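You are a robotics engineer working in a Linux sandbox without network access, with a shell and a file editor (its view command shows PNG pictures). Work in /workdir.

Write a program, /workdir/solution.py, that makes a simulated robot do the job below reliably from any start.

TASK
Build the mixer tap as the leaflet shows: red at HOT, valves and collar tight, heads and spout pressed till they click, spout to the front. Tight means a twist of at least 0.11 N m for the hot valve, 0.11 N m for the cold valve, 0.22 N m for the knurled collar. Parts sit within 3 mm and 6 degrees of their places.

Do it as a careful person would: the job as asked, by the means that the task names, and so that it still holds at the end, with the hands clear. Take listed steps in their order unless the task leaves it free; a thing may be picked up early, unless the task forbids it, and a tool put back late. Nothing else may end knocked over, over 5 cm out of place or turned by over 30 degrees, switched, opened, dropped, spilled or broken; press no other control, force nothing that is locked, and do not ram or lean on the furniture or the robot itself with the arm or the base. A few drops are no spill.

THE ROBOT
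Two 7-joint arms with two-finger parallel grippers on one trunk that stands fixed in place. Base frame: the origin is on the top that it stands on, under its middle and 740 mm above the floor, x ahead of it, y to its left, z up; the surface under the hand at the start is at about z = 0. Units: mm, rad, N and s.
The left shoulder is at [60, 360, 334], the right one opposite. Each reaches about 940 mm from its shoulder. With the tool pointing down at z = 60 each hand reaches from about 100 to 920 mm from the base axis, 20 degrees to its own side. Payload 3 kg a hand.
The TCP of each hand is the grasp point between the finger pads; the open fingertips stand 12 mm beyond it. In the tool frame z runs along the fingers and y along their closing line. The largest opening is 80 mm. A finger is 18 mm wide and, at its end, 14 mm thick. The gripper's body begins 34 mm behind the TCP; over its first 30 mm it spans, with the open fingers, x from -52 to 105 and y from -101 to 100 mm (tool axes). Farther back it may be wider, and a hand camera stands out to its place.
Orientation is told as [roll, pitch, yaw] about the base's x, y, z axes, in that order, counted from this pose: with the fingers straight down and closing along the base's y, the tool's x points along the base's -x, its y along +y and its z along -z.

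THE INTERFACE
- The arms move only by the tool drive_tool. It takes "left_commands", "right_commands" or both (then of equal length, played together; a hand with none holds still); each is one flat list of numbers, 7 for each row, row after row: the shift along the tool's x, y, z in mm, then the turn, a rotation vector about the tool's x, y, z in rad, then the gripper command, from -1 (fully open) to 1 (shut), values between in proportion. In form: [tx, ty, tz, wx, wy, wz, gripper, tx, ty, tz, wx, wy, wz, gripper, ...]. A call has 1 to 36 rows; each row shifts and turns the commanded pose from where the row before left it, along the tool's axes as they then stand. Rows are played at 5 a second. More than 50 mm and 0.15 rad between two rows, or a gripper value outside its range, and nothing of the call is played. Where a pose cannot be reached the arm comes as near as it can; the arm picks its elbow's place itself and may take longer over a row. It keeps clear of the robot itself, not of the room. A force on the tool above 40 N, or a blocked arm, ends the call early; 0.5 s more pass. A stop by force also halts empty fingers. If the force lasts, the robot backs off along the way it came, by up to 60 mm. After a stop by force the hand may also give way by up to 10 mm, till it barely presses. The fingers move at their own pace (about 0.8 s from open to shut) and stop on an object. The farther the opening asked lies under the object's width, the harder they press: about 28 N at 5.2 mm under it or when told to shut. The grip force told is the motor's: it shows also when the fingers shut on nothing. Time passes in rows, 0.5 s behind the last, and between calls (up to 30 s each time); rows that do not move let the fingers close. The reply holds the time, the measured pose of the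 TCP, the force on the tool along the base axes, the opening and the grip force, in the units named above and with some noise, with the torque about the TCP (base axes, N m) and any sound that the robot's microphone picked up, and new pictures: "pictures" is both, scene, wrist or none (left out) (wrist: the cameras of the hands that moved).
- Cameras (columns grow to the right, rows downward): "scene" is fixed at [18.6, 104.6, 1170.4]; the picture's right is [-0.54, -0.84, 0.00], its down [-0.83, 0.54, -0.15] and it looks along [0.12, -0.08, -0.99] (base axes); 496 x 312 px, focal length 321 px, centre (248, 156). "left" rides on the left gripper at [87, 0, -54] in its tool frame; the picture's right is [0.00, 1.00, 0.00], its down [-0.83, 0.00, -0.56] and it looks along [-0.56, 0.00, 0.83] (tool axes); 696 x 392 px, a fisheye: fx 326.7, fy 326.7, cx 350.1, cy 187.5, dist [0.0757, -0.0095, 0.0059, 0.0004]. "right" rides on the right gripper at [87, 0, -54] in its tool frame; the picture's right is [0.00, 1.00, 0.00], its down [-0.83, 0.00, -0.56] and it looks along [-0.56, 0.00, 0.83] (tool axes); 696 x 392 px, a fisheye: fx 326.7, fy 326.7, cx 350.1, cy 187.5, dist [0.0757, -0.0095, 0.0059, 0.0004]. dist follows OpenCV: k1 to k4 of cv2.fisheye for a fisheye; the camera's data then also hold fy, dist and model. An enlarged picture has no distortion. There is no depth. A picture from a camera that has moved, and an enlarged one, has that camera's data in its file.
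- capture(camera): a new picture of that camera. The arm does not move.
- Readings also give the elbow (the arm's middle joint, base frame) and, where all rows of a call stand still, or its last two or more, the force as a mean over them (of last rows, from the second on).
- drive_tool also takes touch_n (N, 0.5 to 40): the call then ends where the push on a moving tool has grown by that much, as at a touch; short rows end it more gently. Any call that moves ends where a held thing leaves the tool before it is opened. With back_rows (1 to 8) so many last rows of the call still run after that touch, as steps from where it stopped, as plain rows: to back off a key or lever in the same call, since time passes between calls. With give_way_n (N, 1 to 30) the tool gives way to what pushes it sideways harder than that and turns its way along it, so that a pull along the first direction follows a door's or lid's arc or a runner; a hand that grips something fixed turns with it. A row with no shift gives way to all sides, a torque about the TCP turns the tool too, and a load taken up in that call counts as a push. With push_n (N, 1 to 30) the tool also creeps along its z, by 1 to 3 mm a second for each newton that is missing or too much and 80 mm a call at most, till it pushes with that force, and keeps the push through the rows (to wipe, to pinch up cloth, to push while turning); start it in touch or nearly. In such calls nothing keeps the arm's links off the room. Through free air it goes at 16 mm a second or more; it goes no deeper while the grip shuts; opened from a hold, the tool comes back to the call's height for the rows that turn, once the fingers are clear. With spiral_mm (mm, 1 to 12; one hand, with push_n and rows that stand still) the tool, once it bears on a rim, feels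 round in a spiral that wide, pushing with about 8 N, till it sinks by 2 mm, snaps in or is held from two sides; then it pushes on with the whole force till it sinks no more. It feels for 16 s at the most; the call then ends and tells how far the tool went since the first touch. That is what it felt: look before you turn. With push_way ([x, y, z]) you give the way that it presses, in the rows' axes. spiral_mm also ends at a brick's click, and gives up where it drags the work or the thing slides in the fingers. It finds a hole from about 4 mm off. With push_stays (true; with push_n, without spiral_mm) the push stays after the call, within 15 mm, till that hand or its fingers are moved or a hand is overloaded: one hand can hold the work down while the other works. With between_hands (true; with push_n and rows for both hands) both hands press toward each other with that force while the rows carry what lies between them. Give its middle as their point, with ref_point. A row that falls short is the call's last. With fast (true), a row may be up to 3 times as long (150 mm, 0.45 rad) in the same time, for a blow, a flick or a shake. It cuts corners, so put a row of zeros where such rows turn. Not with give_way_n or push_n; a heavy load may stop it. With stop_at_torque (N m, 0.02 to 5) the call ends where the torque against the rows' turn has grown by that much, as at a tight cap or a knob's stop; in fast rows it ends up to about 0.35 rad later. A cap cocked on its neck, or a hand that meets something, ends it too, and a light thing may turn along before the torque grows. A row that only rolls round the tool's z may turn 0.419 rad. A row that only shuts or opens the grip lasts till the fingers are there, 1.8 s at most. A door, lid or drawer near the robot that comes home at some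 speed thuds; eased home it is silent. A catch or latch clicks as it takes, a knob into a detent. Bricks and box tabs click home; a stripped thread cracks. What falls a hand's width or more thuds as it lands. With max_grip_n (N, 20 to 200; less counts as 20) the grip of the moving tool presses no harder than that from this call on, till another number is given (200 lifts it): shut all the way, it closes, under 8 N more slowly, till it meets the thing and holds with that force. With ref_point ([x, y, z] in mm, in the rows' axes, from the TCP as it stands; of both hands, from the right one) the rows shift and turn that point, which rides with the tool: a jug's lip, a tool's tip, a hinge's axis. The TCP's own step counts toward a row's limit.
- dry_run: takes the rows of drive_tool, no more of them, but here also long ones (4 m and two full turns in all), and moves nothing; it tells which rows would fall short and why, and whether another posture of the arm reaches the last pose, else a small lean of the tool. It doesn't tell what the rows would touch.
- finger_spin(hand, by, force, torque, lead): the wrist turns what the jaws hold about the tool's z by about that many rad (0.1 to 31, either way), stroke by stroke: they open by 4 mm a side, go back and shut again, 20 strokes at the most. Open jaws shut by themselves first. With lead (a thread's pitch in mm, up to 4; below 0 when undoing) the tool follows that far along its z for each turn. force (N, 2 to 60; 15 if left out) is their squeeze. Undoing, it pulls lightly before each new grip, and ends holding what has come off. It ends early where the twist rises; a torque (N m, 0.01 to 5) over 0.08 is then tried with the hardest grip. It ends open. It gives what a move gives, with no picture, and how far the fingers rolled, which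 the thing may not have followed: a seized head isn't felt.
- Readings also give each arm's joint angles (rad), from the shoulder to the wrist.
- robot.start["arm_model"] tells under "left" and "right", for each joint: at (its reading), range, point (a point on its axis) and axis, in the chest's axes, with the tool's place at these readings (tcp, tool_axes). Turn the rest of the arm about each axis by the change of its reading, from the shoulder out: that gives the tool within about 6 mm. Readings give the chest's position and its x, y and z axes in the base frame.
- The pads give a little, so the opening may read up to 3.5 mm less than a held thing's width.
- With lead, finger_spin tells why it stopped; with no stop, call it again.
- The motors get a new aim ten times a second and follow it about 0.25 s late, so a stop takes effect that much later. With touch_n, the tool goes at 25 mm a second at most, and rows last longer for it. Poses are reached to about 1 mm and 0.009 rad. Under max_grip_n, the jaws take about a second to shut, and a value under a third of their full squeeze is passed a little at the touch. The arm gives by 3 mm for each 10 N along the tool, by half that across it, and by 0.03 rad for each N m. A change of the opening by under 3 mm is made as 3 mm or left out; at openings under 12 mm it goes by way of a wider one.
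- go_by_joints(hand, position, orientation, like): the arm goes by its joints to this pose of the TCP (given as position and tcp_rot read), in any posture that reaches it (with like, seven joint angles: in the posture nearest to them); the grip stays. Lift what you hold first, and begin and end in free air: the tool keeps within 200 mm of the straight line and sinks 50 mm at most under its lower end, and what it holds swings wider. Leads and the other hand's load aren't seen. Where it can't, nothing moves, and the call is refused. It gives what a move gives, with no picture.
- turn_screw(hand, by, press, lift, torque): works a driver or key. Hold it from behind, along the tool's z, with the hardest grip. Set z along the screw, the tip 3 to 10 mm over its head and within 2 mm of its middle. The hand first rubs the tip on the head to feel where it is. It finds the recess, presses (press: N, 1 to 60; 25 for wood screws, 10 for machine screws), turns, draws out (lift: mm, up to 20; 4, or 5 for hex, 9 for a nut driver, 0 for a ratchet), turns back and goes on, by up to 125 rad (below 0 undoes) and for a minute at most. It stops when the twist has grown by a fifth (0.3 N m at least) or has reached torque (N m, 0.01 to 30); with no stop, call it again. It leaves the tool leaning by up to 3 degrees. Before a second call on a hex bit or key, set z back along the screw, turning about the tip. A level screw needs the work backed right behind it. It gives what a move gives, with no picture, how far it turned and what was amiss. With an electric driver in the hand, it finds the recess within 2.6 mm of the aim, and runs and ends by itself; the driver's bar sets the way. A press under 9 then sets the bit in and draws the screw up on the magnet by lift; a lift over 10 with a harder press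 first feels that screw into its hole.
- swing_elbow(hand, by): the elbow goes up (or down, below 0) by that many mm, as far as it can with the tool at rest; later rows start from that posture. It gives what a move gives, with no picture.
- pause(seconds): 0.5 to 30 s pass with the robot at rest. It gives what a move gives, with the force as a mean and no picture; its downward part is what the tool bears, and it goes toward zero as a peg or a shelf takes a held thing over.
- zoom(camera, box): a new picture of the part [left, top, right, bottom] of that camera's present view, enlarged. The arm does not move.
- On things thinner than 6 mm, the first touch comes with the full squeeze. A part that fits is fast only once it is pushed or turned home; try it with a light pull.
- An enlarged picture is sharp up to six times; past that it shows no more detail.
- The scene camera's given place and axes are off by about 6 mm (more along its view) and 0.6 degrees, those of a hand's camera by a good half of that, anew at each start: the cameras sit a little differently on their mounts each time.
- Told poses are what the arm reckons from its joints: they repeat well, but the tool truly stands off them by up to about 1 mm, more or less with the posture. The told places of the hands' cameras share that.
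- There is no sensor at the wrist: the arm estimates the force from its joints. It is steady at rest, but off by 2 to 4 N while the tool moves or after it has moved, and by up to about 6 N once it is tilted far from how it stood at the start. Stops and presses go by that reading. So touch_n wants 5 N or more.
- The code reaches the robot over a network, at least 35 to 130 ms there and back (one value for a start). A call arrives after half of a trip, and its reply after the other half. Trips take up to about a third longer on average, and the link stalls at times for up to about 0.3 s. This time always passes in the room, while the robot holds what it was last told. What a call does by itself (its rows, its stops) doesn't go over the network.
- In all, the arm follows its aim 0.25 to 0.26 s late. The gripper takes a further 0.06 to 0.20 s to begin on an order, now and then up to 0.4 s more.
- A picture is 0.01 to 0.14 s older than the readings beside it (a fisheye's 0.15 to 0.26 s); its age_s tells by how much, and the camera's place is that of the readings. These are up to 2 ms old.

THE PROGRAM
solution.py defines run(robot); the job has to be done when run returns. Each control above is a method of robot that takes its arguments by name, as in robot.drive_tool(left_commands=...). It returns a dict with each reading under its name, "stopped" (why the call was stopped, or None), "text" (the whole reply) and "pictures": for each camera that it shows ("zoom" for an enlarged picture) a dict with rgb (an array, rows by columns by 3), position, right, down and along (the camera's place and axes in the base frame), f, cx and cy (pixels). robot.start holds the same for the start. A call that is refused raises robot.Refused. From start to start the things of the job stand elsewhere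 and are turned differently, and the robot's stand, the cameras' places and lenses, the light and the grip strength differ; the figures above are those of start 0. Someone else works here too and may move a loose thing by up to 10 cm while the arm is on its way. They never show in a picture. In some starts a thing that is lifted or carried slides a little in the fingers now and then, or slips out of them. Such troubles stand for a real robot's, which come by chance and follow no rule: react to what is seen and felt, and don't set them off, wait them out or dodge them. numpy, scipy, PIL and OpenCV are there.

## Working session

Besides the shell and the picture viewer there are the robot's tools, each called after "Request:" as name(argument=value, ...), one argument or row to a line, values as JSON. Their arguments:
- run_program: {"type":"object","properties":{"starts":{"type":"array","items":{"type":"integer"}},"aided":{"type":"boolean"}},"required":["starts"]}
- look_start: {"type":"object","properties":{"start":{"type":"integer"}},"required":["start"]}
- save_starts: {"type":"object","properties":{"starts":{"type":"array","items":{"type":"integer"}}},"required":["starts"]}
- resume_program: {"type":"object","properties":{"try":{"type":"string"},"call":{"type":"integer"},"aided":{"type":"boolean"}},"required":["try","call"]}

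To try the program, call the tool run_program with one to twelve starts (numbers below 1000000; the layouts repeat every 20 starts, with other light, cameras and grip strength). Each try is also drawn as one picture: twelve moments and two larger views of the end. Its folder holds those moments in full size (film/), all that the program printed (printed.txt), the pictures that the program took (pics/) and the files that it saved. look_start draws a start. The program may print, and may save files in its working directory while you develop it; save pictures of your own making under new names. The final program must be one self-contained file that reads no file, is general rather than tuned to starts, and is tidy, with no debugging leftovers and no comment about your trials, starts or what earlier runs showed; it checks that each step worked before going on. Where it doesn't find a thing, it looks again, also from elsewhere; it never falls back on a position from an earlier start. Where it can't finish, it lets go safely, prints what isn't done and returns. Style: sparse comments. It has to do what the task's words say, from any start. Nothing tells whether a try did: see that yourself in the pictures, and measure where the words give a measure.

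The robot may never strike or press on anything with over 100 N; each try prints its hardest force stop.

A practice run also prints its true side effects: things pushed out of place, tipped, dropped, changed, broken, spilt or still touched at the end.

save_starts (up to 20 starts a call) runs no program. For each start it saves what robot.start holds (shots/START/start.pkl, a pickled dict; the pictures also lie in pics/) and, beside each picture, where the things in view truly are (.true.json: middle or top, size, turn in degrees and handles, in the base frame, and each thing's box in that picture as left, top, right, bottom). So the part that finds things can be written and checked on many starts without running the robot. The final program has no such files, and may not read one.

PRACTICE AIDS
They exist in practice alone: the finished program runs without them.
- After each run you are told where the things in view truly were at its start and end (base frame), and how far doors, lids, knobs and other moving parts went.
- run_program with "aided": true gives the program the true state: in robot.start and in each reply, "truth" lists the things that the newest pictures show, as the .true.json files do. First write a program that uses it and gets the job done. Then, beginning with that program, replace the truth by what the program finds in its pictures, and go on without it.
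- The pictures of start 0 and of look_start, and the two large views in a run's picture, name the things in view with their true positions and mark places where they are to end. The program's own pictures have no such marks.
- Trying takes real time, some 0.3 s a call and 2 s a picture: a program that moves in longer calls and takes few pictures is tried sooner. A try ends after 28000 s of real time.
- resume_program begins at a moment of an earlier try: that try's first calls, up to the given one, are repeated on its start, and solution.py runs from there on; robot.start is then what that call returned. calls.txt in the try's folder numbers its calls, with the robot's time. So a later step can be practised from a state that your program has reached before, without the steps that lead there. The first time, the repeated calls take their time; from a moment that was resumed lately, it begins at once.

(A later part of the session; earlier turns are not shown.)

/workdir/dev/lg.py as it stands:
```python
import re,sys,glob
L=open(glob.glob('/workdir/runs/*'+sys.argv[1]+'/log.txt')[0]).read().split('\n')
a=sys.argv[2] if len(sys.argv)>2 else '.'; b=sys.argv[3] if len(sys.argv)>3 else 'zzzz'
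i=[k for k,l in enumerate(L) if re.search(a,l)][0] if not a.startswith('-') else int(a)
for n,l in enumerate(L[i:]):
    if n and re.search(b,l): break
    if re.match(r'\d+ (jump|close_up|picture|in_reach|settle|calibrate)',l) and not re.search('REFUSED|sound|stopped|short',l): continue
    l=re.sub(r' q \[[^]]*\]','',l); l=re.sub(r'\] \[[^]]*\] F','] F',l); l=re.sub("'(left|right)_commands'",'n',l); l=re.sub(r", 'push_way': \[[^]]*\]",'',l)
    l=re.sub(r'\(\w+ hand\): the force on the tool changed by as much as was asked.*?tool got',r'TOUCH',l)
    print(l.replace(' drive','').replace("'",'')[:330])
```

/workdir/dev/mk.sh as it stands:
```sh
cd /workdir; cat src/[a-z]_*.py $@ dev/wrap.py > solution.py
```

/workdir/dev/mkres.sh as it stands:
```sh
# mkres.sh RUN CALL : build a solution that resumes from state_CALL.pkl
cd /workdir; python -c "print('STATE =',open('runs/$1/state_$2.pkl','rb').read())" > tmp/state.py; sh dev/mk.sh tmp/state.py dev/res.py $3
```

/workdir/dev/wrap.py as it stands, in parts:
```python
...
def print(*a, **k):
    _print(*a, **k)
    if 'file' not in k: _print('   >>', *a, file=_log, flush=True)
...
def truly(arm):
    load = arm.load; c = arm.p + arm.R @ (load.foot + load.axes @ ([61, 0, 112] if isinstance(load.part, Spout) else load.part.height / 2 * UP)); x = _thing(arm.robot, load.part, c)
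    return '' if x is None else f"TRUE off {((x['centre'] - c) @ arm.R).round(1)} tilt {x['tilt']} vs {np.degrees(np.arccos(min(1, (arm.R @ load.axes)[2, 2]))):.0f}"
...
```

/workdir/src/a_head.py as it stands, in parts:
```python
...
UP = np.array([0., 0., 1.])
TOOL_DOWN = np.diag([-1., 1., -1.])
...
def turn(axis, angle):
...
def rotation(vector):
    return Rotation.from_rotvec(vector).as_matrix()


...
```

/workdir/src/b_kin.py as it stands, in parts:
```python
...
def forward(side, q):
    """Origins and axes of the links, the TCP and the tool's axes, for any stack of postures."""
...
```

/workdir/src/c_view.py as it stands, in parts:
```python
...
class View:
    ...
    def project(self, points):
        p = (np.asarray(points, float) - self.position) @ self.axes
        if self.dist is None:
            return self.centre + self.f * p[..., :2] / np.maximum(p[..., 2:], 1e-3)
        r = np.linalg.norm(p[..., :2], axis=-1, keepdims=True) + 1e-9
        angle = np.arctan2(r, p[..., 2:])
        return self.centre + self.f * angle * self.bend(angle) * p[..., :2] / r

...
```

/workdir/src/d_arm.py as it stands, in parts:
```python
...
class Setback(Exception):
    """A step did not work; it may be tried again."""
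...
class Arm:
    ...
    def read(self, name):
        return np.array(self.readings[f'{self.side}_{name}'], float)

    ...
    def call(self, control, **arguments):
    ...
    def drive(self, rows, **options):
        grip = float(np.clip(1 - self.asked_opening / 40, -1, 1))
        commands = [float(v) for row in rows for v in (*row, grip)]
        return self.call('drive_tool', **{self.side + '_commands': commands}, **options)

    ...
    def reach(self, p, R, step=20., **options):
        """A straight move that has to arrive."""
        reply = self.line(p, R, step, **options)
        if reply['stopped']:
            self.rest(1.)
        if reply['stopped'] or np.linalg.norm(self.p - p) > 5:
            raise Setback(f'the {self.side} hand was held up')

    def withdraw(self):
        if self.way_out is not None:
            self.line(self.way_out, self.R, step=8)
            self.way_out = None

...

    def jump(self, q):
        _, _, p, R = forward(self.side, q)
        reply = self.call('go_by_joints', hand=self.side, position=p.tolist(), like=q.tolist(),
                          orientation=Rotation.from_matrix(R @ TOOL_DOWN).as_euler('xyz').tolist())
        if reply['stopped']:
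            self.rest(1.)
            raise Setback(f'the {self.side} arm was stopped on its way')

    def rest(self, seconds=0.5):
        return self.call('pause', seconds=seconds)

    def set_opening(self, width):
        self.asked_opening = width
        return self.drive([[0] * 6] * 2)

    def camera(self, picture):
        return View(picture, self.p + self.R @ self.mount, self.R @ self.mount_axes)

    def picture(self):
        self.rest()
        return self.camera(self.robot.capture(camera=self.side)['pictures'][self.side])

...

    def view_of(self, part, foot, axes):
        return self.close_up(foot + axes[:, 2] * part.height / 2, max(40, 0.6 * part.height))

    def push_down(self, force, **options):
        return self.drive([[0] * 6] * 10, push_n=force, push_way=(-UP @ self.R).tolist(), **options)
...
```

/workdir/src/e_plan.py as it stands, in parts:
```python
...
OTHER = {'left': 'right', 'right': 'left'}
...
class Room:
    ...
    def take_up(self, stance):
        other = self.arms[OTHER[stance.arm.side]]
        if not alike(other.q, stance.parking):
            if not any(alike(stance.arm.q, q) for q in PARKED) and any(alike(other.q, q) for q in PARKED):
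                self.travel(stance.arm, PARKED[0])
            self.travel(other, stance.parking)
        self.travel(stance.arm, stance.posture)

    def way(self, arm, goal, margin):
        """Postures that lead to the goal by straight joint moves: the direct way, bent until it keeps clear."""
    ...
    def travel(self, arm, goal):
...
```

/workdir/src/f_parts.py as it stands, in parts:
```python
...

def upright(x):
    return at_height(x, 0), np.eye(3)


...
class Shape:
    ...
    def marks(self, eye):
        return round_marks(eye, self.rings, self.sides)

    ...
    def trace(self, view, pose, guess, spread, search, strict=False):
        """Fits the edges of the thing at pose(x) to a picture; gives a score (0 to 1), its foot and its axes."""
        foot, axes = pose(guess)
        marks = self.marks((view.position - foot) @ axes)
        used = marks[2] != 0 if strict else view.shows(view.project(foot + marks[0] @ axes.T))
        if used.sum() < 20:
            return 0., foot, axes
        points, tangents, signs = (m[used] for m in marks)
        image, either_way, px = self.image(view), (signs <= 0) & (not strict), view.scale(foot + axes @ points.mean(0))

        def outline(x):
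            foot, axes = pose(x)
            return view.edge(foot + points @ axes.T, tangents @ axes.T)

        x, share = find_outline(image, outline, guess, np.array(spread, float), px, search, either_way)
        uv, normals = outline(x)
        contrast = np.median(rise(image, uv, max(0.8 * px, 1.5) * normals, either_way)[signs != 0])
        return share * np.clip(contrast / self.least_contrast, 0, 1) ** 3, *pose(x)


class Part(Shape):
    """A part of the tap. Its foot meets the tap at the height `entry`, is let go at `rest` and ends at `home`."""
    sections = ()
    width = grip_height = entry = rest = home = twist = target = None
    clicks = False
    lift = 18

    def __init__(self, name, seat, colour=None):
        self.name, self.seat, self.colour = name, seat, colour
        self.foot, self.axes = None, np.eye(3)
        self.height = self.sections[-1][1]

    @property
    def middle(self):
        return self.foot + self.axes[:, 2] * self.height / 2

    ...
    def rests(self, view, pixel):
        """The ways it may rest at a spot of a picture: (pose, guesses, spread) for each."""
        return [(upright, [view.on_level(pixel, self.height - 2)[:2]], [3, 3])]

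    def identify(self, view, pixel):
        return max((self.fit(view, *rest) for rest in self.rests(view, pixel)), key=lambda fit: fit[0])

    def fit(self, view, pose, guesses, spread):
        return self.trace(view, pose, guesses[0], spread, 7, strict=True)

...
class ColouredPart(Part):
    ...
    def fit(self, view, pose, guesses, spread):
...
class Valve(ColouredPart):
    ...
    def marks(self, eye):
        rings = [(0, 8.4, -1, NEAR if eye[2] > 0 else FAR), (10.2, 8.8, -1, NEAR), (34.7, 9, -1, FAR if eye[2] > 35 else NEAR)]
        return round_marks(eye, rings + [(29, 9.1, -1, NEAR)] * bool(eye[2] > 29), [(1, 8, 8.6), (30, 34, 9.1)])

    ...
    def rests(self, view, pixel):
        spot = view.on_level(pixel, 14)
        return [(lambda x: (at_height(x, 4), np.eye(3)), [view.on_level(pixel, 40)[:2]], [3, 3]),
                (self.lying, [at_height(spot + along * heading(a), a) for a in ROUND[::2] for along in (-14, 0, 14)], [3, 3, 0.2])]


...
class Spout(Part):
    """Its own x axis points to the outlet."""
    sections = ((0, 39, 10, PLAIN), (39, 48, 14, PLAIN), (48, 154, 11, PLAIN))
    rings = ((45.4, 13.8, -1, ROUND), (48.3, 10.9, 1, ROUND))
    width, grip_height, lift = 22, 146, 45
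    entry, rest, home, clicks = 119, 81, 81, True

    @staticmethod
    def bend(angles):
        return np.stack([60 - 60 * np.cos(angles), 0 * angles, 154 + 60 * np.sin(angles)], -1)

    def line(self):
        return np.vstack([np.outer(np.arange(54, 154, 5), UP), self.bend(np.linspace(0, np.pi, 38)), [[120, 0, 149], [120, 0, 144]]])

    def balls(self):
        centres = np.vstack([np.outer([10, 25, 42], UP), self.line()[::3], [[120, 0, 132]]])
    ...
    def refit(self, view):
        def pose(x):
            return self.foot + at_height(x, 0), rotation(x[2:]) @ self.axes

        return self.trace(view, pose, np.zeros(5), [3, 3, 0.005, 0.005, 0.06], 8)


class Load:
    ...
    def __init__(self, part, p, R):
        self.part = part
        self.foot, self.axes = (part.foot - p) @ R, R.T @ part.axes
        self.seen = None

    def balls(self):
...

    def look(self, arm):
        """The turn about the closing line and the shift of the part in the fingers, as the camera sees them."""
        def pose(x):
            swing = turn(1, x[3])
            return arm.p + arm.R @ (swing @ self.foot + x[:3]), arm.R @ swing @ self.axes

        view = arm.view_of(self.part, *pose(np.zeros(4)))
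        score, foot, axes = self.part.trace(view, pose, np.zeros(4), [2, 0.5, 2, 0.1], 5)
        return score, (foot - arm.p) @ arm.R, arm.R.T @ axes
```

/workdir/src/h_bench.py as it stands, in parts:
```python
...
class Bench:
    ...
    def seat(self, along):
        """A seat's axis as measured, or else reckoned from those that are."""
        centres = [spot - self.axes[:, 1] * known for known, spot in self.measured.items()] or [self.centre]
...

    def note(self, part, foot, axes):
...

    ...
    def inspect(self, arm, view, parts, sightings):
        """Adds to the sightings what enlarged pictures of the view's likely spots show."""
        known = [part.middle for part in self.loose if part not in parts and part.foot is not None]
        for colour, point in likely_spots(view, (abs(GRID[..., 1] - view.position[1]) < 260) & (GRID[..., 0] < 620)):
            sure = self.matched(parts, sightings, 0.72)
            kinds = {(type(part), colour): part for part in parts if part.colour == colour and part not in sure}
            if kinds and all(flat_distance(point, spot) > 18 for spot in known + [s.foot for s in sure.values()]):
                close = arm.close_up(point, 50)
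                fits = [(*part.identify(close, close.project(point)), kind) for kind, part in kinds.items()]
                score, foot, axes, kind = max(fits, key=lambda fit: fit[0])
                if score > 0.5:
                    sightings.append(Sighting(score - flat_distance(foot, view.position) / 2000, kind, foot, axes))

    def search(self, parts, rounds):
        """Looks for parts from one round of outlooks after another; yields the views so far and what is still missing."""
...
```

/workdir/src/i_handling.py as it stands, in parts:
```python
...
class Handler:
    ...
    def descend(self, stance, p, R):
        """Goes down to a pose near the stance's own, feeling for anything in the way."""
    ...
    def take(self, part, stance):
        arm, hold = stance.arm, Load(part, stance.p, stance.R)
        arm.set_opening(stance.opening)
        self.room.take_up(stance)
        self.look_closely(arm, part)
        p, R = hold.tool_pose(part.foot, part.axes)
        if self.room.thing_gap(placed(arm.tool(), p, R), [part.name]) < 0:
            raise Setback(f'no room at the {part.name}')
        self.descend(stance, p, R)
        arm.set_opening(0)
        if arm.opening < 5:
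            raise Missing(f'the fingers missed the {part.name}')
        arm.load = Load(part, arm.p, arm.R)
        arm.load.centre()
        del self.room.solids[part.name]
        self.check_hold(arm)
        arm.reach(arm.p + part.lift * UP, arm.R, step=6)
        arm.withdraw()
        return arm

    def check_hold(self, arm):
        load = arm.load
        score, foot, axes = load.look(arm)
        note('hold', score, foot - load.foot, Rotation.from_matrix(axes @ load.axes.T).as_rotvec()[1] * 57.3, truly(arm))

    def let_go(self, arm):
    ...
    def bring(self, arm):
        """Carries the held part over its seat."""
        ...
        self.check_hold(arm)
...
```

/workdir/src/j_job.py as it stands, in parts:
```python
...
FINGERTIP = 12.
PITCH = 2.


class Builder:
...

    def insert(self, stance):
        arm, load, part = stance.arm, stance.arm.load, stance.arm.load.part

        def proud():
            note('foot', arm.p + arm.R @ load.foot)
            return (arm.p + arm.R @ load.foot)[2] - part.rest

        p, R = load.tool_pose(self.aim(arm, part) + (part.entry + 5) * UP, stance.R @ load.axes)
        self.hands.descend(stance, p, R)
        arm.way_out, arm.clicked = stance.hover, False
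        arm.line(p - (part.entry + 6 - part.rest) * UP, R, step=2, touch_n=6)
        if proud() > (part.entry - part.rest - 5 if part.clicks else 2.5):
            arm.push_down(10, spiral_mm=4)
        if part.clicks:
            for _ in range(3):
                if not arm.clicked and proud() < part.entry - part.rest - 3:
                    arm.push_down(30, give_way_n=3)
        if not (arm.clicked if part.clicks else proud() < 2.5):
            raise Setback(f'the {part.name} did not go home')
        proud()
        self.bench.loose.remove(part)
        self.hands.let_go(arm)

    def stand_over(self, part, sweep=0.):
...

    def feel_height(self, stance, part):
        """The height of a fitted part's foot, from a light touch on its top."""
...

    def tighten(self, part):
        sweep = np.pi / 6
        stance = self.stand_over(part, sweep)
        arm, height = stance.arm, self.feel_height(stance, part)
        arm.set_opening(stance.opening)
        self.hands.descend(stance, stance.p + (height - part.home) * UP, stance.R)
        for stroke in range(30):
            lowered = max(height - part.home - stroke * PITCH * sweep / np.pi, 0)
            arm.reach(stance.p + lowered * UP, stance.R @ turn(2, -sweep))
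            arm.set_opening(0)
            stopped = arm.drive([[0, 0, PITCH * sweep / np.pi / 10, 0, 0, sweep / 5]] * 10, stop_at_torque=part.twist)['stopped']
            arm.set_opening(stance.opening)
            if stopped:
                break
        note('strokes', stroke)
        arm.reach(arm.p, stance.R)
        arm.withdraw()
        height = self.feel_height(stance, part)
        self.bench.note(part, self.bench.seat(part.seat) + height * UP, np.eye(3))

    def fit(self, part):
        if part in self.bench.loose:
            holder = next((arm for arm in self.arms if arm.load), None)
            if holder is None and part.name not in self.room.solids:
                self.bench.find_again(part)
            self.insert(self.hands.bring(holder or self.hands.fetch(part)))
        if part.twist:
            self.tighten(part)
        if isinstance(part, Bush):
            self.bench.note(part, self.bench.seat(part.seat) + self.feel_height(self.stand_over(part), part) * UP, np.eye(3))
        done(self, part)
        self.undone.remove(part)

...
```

```bash
cd /workdir && python dev/lg.py 021_start17 | grep -E '#' | cut -c1-200 | head -70; python dev/lg.py 021_start17 '===== cold valve' 'strokes' | cut -c1-200 | head -40
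```

```text
   # ===== hot valve -1.37
   # look hot valve 0.87 [263.85 368.28   4.  ] [-0.85  1.6   0.  ] [1.   0.01 0.  ] [0. 0. 1.]
   # hold 0.52 [-0.17  0.18 -0.74] -2.42 TRUE off [ 1.1  0.4 -0.3] tilt 0 vs 0
   # hold 0.61 [ 1.11  0.05 -1.38] -1.6 TRUE off [ 1.  -0.1 -0.2] tilt 0 vs 0
   # aim 0.62 [225.11 140.16   0.  ] [1.11 0.16 0.  ]
   # foot [224.6  140.81  89.7 ]
   # foot [224.6  140.81  89.7 ]
   # foot [224.6  140.81  89.7 ]
   # felt hot valve 89.7
   # strokes 18
   # felt hot valve 84.5
   # DONE hot valve [225.11 140.16  84.5 ] ([225.0, 140.0, 113.0], -135.0, 0, [84.0, 142.0])
   # ===== cold valve -1.16
   # look cold valve 0.62 [264.1  313.32   4.  ] [-0.38  1.59  0.  ] [ 1.   -0.04  0.  ] [0. 0. 1.]
   # hold 0.55 [ 0.65  0.04 -0.55] -0.89 TRUE off [ 1.5  0.1 -0. ] tilt 0 vs 0
   # hold 0.68 [ 2.19 -0.04 -1.01] 0.43 TRUE off [1.7 0.1 0.1] tilt 1 vs 0
   # aim 0.75 [225.07 -39.96   0.  ] [-0.04 -0.12  0.  ]
   # foot [224.9  -39.32 100.6 ]
   # foot [223.7  -39.42  89.6 ]
   # foot [223.7  -39.42  89.6 ]
   # felt cold valve 89.3
   # SETBACK the left hand was held up
   # felt cold valve 86.4
   # strokes 7
   # felt cold valve 84.1
   # DONE cold valve [225.07 -39.96  84.1 ] ([225.0, -40.0, 113.0], -99.0, 0, [84.0, 142.0])
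   # ===== hot shroud -0.24
   # look hot shroud 0.88 [320.84 127.33   0.  ] [1.37 1.3  0.  ] [1. 0. 0.] [0. 0. 1.]
   # hold 1.0 [-0.01  0.   -0.13] -0.01 TRUE off [-0.8  0.3 -0.5] tilt 0 vs 0
   # hold 0.99 [ 0.04 -0.01 -0.06] 0.11 TRUE off [-0.4 -0.4 -0.6] tilt 0 vs 0
   # foot [225.31 140.37  81.9 ]
   # foot [225.31 140.37  81.9 ]
   # foot [225.31 140.37  81.9 ]
   # DONE hot shroud [225.31 140.37  81.9 ] ([225.0, 140.0, 104.0], 160.0, 0, [82.0, 125.0])
   # ===== cold shroud -0.25
   # look cold shroud 0.97 [321.08  -4.55   0.  ] [1.39 1.48 0.  ] [1.   0.01 0.  ] [0. 0. 1.]
   # hold 0.97 [-0.28  0.16  0.17] -0.24 TRUE off [-0.1 -0.2 -0.5] tilt 0 vs 0
   # hold 0.97 [-0.27  0.17  0.19] -0.25 TRUE off [-1.1  0.6 -0.6] tilt 0 vs 0
   # foot [225.41 -39.46  82.8 ]
   # foot [225.41 -39.46  82.8 ]
   # foot [225.41 -39.46  82.8 ]
   # DONE cold shroud [225.41 -39.46  82.8 ] ([225.0, -39.0, 104.0], 173.0, 0, [82.0, 125.0])
   # ===== hot head -1.26
   # look hot head 0.96 [ 266.77 -293.92    0.  ] [0.18 0.87 0.  ] [1. 0. 0.] [0. 0. 1.]
   # hold 0.77 [ 0.35 -0.06  0.45] 1.82 TRUE off [ 1.   0.3 -0.3] tilt 0 vs 0
   # hold 0.7 [ 0.05 -0.    0.67] 1.92 TRUE off [ 1.1  0.2 -1. ] tilt 0 vs 0
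   # foot [224.89 141.   136.3 ]
   # foot [224.89 141.   136.3 ]
   # foot [224.92 141.09 126.5 ]
   # DONE hot head [224.92 141.09 126.5 ] ([225.0, 140.0, 143.0], -87.0, 0, [126.0, 159.0])
   # ===== cold head -0.57
   # look cold head 0.93 [  91.37 -166.74    0.  ] [1.34 2.64 0.  ] [1.   0.04 0.  ] [0. 0. 1.]
   # hold 0.73 [-0.28  0.07  0.25] -0.01 TRUE off [ 0.2  0.8 -0. ] tilt 0 vs 0
   # hold 0.71 [-0.16  0.1   0.  ] -0.28 TRUE off [ 0.6  0.  -0.3] tilt 0 vs 0
   # foot [225.1  -40.22 137.6 ]
   # foot [224.7  -39.82 131.9 ]
   # foot [224.65 -39.94 126.4 ]
   # DONE cold head [224.65 -39.94 126.4 ] ([225.0, -40.0, 143.0], -115.0, 0, [126.0, 159.0])
   # ===== bush -0.85
   # look bush 0.82 [  7.72 194.81   0.  ] [0.83 0.69 0.  ] [ 1. -0.  0.] [0. 0. 1.]
   # hold 0.81 [-0.05  0.18 -0.16] -0.39 TRUE off [-0.3  0.1 -0.5] tilt 0 vs 0
   # hold 0.74 [-0.11  0.2  -0.06] -0.43 TRUE off [0.1 0.7 0.1] tilt 1 vs 0
   # aim 0.68 [224.91  49.86   0.  ] [-0.18 -0.24  0.  ]
   # foot [224.95  50.09  95.8 ]
   # foot [224.95  50.09  95.8 ]
   # foot [224.95  50.09  95.8 ]
   # felt bush 90.4
   # DONE bush [224.91  49.86  90.4 ] ([225.0, 50.0, 103.0], 28.0, 0, [90.0, 115.0])
   # ===== collar -1.17
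   # look collar 0.51 [ 162.96 -174.47    0.  ] [0.16 0.2  0.  ] [ 0.99 -0.14  0.  ] [0. 0. 1.]
   # ===== cold valve -1.16
225 set_opening<take<fetch r  317.4 [224.8, 139.8, 182.7] F [1.1, -1.1, -0.3] Tz -0.11 w 38.1
   # look cold valve 0.62 [264.1  313.32   4.  ] [-0.38  1.59  0.  ] [ 1.   -0.04  0.  ] [0. 0. 1.]
231 line<reach<descend r  324.6 [263.7, 313.1, 100.9] F [0.2, 0.2, -0.4] Tz -0.09 w 38.1
233 line<descend<take r {n: 13, touch_n: 10} 328.0 [263.7, 313.2, 36.2] F [-1.9, -0.6, 1.9] Tz -0.06 w 38.1
234 set_opening<take<fetch r  329.2 [263.7, 313.2, 36.2] F [-1.8, 0.2, 2.2] Tz -0.08 w 20.9
   # hold 0.55 [ 0.65  0.04 -0.55] -0.89 TRUE off [ 1.5  0.1 -0. ] tilt 0 vs 0
237 line<reach<take r  331.7 [264.6, 313.1, 54.0] F [-1.1, -0.6, 0.7] Tz -0.1 w 20.9
238 line<withdraw<take r  333.5 [263.6, 313.5, 101.4] F [0.2, -0.9, 0.2] Tz -0.18 w 20.9
   # hold 0.68 [ 2.19 -0.04 -1.01] 0.43 TRUE off [1.7 0.1 0.1] tilt 1 vs 0
   # aim 0.75 [225.07 -39.96   0.  ] [-0.04 -0.12  0.  ]
246 line<reach<descend r  343.8 [225.0, -39.8, 200.3] F [-0.3, -0.6, -0.5] Tz 0.01 w 20.9
248 line<descend<insert r {n: 13, touch_n: 10} 347.2 [225.8, -39.1, 137.9] F [-0.5, -2.2, 0.3] Tz 0.11 w 20.9
250 line<insert r {n: 9, touch_n: 6} 349.8 [224.7, -39.1, 132.8] F [-1.7, -0.7, 0.3] Tz -0.05 w 20.9 stopped in row 6 TOUCH
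   # foot [224.9  -39.32 100.6 ]
251 push_down<insert r {n: 10, push_n: 10, spiral_mm: 4} 353.3 [223.5, -39.2, 121.8] F [0.1, -1.0, 1.7] Tz 0.01 w 20.7 the right tool went since the first touch: [-1.0, 0.3, -10.8] stopped in row 10 (
   # foot [223.7  -39.42  89.6 ]
   # foot [223.7  -39.42  89.6 ]
252 set_opening<let_go<insert r  354.5 [223.5, -39.1, 121.8] F [-0.1, -1.1, 1.4] Tz -0.01 w 36.7
253 line<withdraw<let_go r  356.7 [225.2, -40.3, 181.5] F [-0.4, -1.2, 0.2] Tz -0.21 w 36.7
254 set_opening<stand_over<tighten l  358.4 [392.0, 360.1, 739.1] F [0.5, -1.5, -0.7] Tz -0.17 w 33.7
260 set_opening<feel_height<tighten l  370.7 [225.1, -40.3, 183.1] F [0.1, 1.2, 0.1] Tz 0.07 w 0.0
261 line<reach<descend l  371.5 [225.1, -40.3, 183.1] F [0.1, 1.2, 0.2] Tz 0.06 w 0.0
263 line<descend<feel_height l {n: 1, touch_n: 10} 372.4 [225.2, -38.8, 183.0] F [0.4, 0.9, 0.4] Tz 0.02 w 0.0
265 line<feel_height<tighten l {n: 17, touch_n: 7} 376.8 [224.7, -40.0, 159.3] F [0.1, 1.5, -0.4] Tz 0.08 w 0.0 stopped in row 14 TOUCH
266 line<withdraw<feel_height l  378.0 [225.1, -39.6, 182.6] F [0.9, 1.9, -1.2] Tz -0.11 w 0.0
   # felt cold valve 89.3
267 set_opening<tighten l  379.4 [225.1, -39.6, 182.7] F [0.8, 2.0, -0.6] Tz -0.1 w 34.0
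268 line<reach<descend l  380.2 [225.7, -40.0, 188.8] F [0.8, 0.3, -2.9] Tz -0.08 w 34.0
270 line<descend<tighten l {n: 14, touch_n: 10} 383.7 [224.4, -39.7, 123.0] F [-0.9, 1.0, -0.8] Tz 0.18 w 34.0
275 line<reach<tighten l  388.6 [224.7, -40.7, 123.8] F [-0.2, 0.3, -1.2] Tz -0.07 w 34.0
276 set_opening<tighten l  390.0 [225.0, -39.7, 123.8] F [1.2, 4.9, 0.4] Tz 0.0 w 20.7
277 tighten l {n: 10, stop_at_torque: 0.4} 392.7 [224.8, -40.2, 123.5] F [-1.1, 4.4, 0.5] Tz -0.05 w 20.7
278 set_opening<tighten l  394.5 [225.0, -40.2, 123.4] F [1.3, 1.2, -0.4] Tz -0.04 w 33.8
279 line<reach<tighten l  396.9 [225.4, -40.9, 123.9] F [0.7, 2.2, -0.5] Tz 0.05 w 33.8
280 set_opening<tighten l  398.2 [224.9, -39.7, 123.6] F [-0.6, 3.7, -0.6] Tz 0.04 w 20.7
281 tighten l {n: 10, stop_at_torque: 0.4} 400.8 [224.8, -40.1, 123.3] F [-1.2, 0.2, -0.7] Tz -0.01 w 20.7
282 set_opening<tighten l  402.1 [225.3, -40.7, 123.7] F [0.5, 0.2, -1.3] Tz -0.07 w 33.8
283 line<reach<tighten l  404.5 [225.7, -39.6, 123.3] F [0.7, 2.1, 0.2] Tz -0.05 w 33.8
284 set_opening<tighten l  405.7 [225.7, -39.4, 123.3] F [0.4, 2.5, 0.4] Tz -0.03 w 20.7
```

```bash
cd /workdir && cat > dev/ed.py <<'EOF'
def sub(f, *pairs):
    f='/workdir/src/'+f; s=open(f).read()
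    for a,b in zip(pairs[::2],pairs[1::2]):
        assert s.count(a)==1,(f,s.count(a),a)
        s=s.replace(a,b)
    open(f,'w').write(s)
def between(f,a,b,new):
    f='/workdir/src/'+f; s=open(f).read(); assert s.count(a)==1,(f,s.count(a),a)
    i=s.index(a); j=s.index(b,i+1) if b else len(s)
    open(f,'w').write(s[:i]+new+s[j:])
EOF
cd dev && python - <<'EOF'
from ed import *
between('d_arm.py','    def jump(self, q):','    def rest(','''    def jump(self, q):
        _, _, p, R = forward(self.side, q)
        try:
            reply = self.call('go_by_joints', hand=self.side, position=p.tolist(), like=q.tolist(),
                              orientation=Rotation.from_matrix(R @ TOOL_DOWN).as_euler('xyz').tolist())
        except self.robot.Refused:
            if abs(q - self.q).max() > 0.45:
                raise
            reply = self.line(p, R, step=10, touch_n=15)
        if reply['stopped']:
            self.rest(1.)
            raise Setback(f'the {self.side} arm was stopped on its way')

    def roll(self, angle, sink=0., **options):
        n = int(abs(angle) / 0.11) + 1
        return self.drive([[0, 0, sink / n, 0, 0, angle / n]] * n, **options)

    def roll_to(self, R):
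        self.roll(Rotation.from_matrix(self.R.T @ R).as_rotvec()[2])

''')
sub('d_arm.py','''    def view_of(self, part, foot, axes):
''','''    def view_of(self, part, foot, axes):
        if part.height > 100:
            return self.picture()
''','max(40, 0.6 * part.height)','40')
sub('f_parts.py','''        return self.trace(view, pose, np.zeros(5), [3, 3, 0.005, 0.005, 0.06], 8)
''','''        return best_fit(self.trace(view, pose, np.r_[0, 0, 0, 0, swivel], [3, 3, 0.005, 0.005, 0.03], 8) for swivel in self.swivels)
''','''    entry, rest, home, clicks = 119, 81, 81, True
''','''    entry, rest, home, clicks = 119, 81, 81, True
    swivels = np.linspace(-0.15, 0.15, 13)
''','''    lift = 18
''','''    lift = 18
    swivels = (0.,)
''','''def upright(x):''','''def best_fit(fits):
    return max(fits, key=lambda fit: fit[0])


def upright(x):''','''        return max((self.fit(view, *rest) for rest in self.rests(view, pixel)), key=lambda fit: fit[0])''','''        return best_fit(self.fit(view, *rest) for rest in self.rests(view, pixel))''',
'''        if used.sum() < 20:''','''        if np.count_nonzero(marks[2][used]) < 15:''','''        self.seen = None
''','')
between('f_parts.py','    def look(self, arm):',None,'''    def look(self, arm):
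        """How the part sits in the fingers, as the camera sees it: a score, its foot and its axes."""
        def pose(x):
            swing = turn(1, x[3]) @ turn(0, x[4]) @ rotation(x[5] * self.axes[:, 2])
            return arm.p + arm.R @ (swing @ self.foot + x[:3]), arm.R @ swing @ self.axes

        view = arm.view_of(self.part, *pose(np.zeros(6)))
        score, foot, axes = best_fit(self.part.trace(view, pose, np.r_[np.zeros(5), swivel], [2, 0.5, 2, 0.1, 0.005, 0.03], 5)
                                     for swivel in self.part.swivels)
        return score, (foot - arm.p) @ arm.R, arm.R.T @ axes
''')
sub('h_bench.py','''                fits = [(*part.identify(close, close.project(point)), kind) for kind, part in kinds.items()]
                score, foot, axes, kind = max(fits, key=lambda fit: fit[0])
''','''                score, foot, axes, kind = best_fit((*part.identify(close, close.project(point)), kind) for kind, part in kinds.items())
''')
sub('i_handling.py','''.as_rotvec()[1] * 57.3, truly(arm))
''','''.as_rotvec() * 57.3, truly(arm))
        if score > 0.5 and (isinstance(load.part, Spout) or np.linalg.norm(foot - load.foot) > 2):
            load.foot, load.axes = foot, axes
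            note('updated', truly(arm))
''','''        self.check_hold(arm)
        arm.reach(arm.p + part.lift * UP, arm.R, step=6)
        arm.withdraw()
''','''        arm.reach(arm.p + part.lift * UP, arm.R, step=6)
        arm.withdraw()
        self.check_hold(arm)
''','''        self.check_hold(arm)
        return stance''','''        upright = stance.R @ arm.load.axes
        self.check_hold(arm)
        return stance, upright''')
sub('e_plan.py','''        other = self.arms[OTHER[stance.arm.side]]
''','''        other = self.arms[OTHER[stance.arm.side]]
        self.failed.append(stance)
''','''        self.travel(stance.arm, stance.posture)
''','''        self.travel(stance.arm, stance.posture)
        self.failed.pop()
''')
sub('j_job.py','def insert(self, stance):','def insert(self, stance, axes):','* UP, stance.R @ load.axes)','* UP, axes)','self.insert(self.hands.bring(','self.insert(*self.hands.bring(')
between('j_job.py','    def tighten(self, part):','    def fit(self, part):','''    def tighten(self, part):
        """Screws the part down stroke by stroke until the torque has stopped the hand twice."""
        stance = self.stand_over(part, STROKE / 2 + 0.1)
        arm, proud = stance.arm, self.feel_height(stance, part) - part.home
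        arm.set_opening(stance.opening)
        self.hands.descend(stance, stance.p + proud * UP, stance.R)
        lead, stops = PITCH * STROKE / (2 * np.pi), 0
        for left in np.arange(proud, -3, -lead):
            arm.roll_to(stance.R @ turn(2, -STROKE / 2 - 0.1))
            arm.set_opening(0)
            if arm.roll(STROKE, lead * (left > 0), stop_at_torque=part.twist)['stopped']:
                stops += 1 + bool(arm.roll(0.2, stop_at_torque=part.twist)['stopped'])
            arm.set_opening(stance.opening)
            if stops >= 2:
                break
        note('strokes', left, stops)
        arm.roll_to(stance.R)
        arm.withdraw()
        self.confirm_home(stance, part)

    def confirm_home(self, stance, part):
        height = self.feel_height(stance, part)
        self.bench.note(part, self.bench.seat(part.seat) + height * UP, np.eye(3))
        if abs(height - part.home) > 1.5:
            raise Setback(f'the {part.name} is not home')

''')
sub('j_job.py','PITCH = 2.\n','PITCH = 2.\nSTROKE = np.pi / 3\n','''            self.bench.note(part, self.bench.seat(part.seat) + self.feel_height(self.stand_over(part), part) * UP, np.eye(3))''','''            self.confirm_home(self.stand_over(part), part)''')
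EOF
cd ..; sh dev/mkres.sh 021_start17 690
```

```text
(no output)
```

Request:
resume_program(
  try="021_start17",
  call=690,
  aided=true,
)

```text
start 17: the program ran to its end; ended at 1200 s after 37 calls; force stops 0; side effects: none; picture: runs/024_start17/film.png
truly, at the start (base frame, mm): valve shroud middle [321.0, -5.0, 22.0], turned -171.0 degrees; valve shroud middle [320.0, 128.0, 22.0], turned 175.0 degrees; spout bush middle [8.0, 195.0, 13.0], turned 42.0 degrees; hot valve middle [265.0, 368.0, 33.0], turned -90.0 degrees; hot tap head middle [267.0, -295.0, 16.0], turned -71.0 degrees; cold valve middle [265.0, 313.0, 33.0], turned -90.0 degrees; cold tap head middle [92.0, -167.0, 16.0], turned -67.0 degrees; knurled collar middle [163.0, -175.0, 10.0], turned -90.0 degrees; swan neck spout middle [267.0, -200.0, 115.0], turned -90.0 degrees; leaflet middle [534.0, -19.0, 133.0], turned -79.0 degrees; thread tape reel middle [690.0, -460.0, 8.0], turned -90.0 degrees
truly, at the end (base frame, mm): valve shroud middle [225.0, -39.0, 104.0], turned 173.0 degrees; valve shroud middle [225.0, 140.0, 104.0], turned 160.0 degrees; spout bush middle [225.0, 50.0, 102.0], turned 25.0 degrees; hot tap head middle [225.0, 140.0, 143.0], turned -87.0 degrees; cold tap head middle [225.0, -40.0, 143.0], turned -115.0 degrees; knurled collar middle [225.0, 50.0, 109.0], turned -58.0 degrees; swan neck spout middle [166.0, 50.0, 195.0], turned -90.0 degrees
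```

```bash
cd /workdir && python dev/lg.py 024_start17 | cut -c1-360
```

```text
   # ===== spout -0.14
3 set_opening<take<fetch r  1144.5 [224.9, 51.1, 184.6] F [-0.3, -0.8, 0.2] Tz -0.09 w 44.0
   # look spout 0.84 [ 330.69 -200.53    3.  ] [ 2.69 -0.53  0.  ] [-1.   -0.04 -0.04] [-0.04  0.    1.  ]
7 line<reach<descend r  1149.0 [373.9, -104.6, 195.2] F [-0.9, -0.7, -0.3] Tz 0.0 w 44.0
9 line<descend<take r {n: 24, touch_n: 10} 1154.6 [326.4, -199.3, 149.4] F [-0.6, 0.6, 0.6] Tz 0.04 w 44.0
14 set_opening<take<fetch r  1159.3 [324.6, -200.4, 148.2] F [0.0, 0.0, 1.7] Tz 0.0 w 21.9
15 line<reach<take r  1161.5 [324.7, -201.1, 193.8] F [-2.2, 0.1, -1.7] Tz -0.13 w 21.9
16 line<withdraw<take r  1164.9 [374.5, -104.6, 196.0] F [0.4, 0.3, -1.9] Tz -0.23 w 21.9
   # hold 0.7 [-0.11 -0.21 -1.35] [-1.79 -0.43  2.11] TRUE off [-1.  -0.5 -4.3] tilt 2 vs 2
   # updated TRUE off [ 0.6 -1.7 -2. ] tilt 2 vs 3
   # hold 0.56 [-0.19 -0.36  0.89] [ 0.28  0.23 -0.14] TRUE off [ 0.1 -1.7 -1.7] tilt 0 vs 0
   # updated TRUE off [ 0.4 -1.5 -2.5] tilt 0 vs 0
23 line<reach<descend r  1173.5 [225.1, 49.9, 355.4] F [-0.5, -0.3, -1.0] Tz -0.19 w 21.9
25 line<descend<insert r {n: 18, touch_n: 10} 1177.8 [224.0, 49.5, 268.2] F [0.1, 0.2, -0.8] Tz -0.02 w 21.9
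28 line<insert<_resumed_build r {n: 23, touch_n: 6} 1184.8 [224.7, 48.9, 227.5] F [-0.7, -0.1, -0.6] Tz 0.06 w 21.9 stopped in row 23 TOUCH
   # foot [224.39  49.3   82.33]
   # foot [224.39  49.3   82.33]
29 push_down<insert<_resumed_build r {n: 10, push_n: 30, give_way_n: 3} 1187.4 [224.6, 49.6, 225.8] F [-0.8, -0.8, 30.0] Tz -0.02 w 21.9 heard: snap
   # foot [224.52  49.23  80.63]
30 set_opening<let_go<insert r  1189.0 [224.6, 49.6, 225.8] F [-0.5, 0.2, 1.5] Tz 0.0 w 38.1
31 line<withdraw<let_go r  1191.2 [249.8, 95.5, 238.4] F [-1.3, -0.1, 1.4] Tz 0.01 w 38.1
   # DONE spout [224.52  49.23  80.63] ([166.0, 50.0, 195.0], -90.0, 0, [82.0, 308.0])
   # cpu 4.01
```

```bash
cd /workdir && cat > dev/sm.py <<'EOF'
import re,sys,glob
for d in sorted(sum((glob.glob(f'/workdir/runs/{a}*/') for a in sys.argv[1:]),[]),key=lambda d:(d.split('_')[0],int(d.split('start')[1][:-1]))):
    try: L=open(d+'log.txt').read().split('\n')
    except FileNotFoundError: continue
    done=[l for l in L if '# DONE' in l]; n='0'
    print(d.split('/')[-2],'done',len(done),[l[5:] for l in L if '# cpu' in l],'refusals',sum('REFUSED' in l for l in L),'spirals',sum('spiral_mm' in l for l in L), 'spout yaw',[re.findall(r'\], (-?[\d.]+), ',l) for l in done if 'spout' in l])
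    for l in L:
        if re.match(r'\d+ ',l): n=l.split()[0]
        if re.search('SETBACK|>>|move_out|drag',l) and l.startswith(' '): print('   ',n,l.strip()[:170])
        elif 'heard' in l and not re.search('push_down.*heard: snap$',l): print('   ',l[:40],l[l.index('heard'):][:80])
        elif re.search('above 40|blocked|left the|leaves|slid',l): print('   ',l[:40],l[l.index(' q [')+48:][:200])
EOF
sh dev/mk.sh
```

```text
(no output)
```

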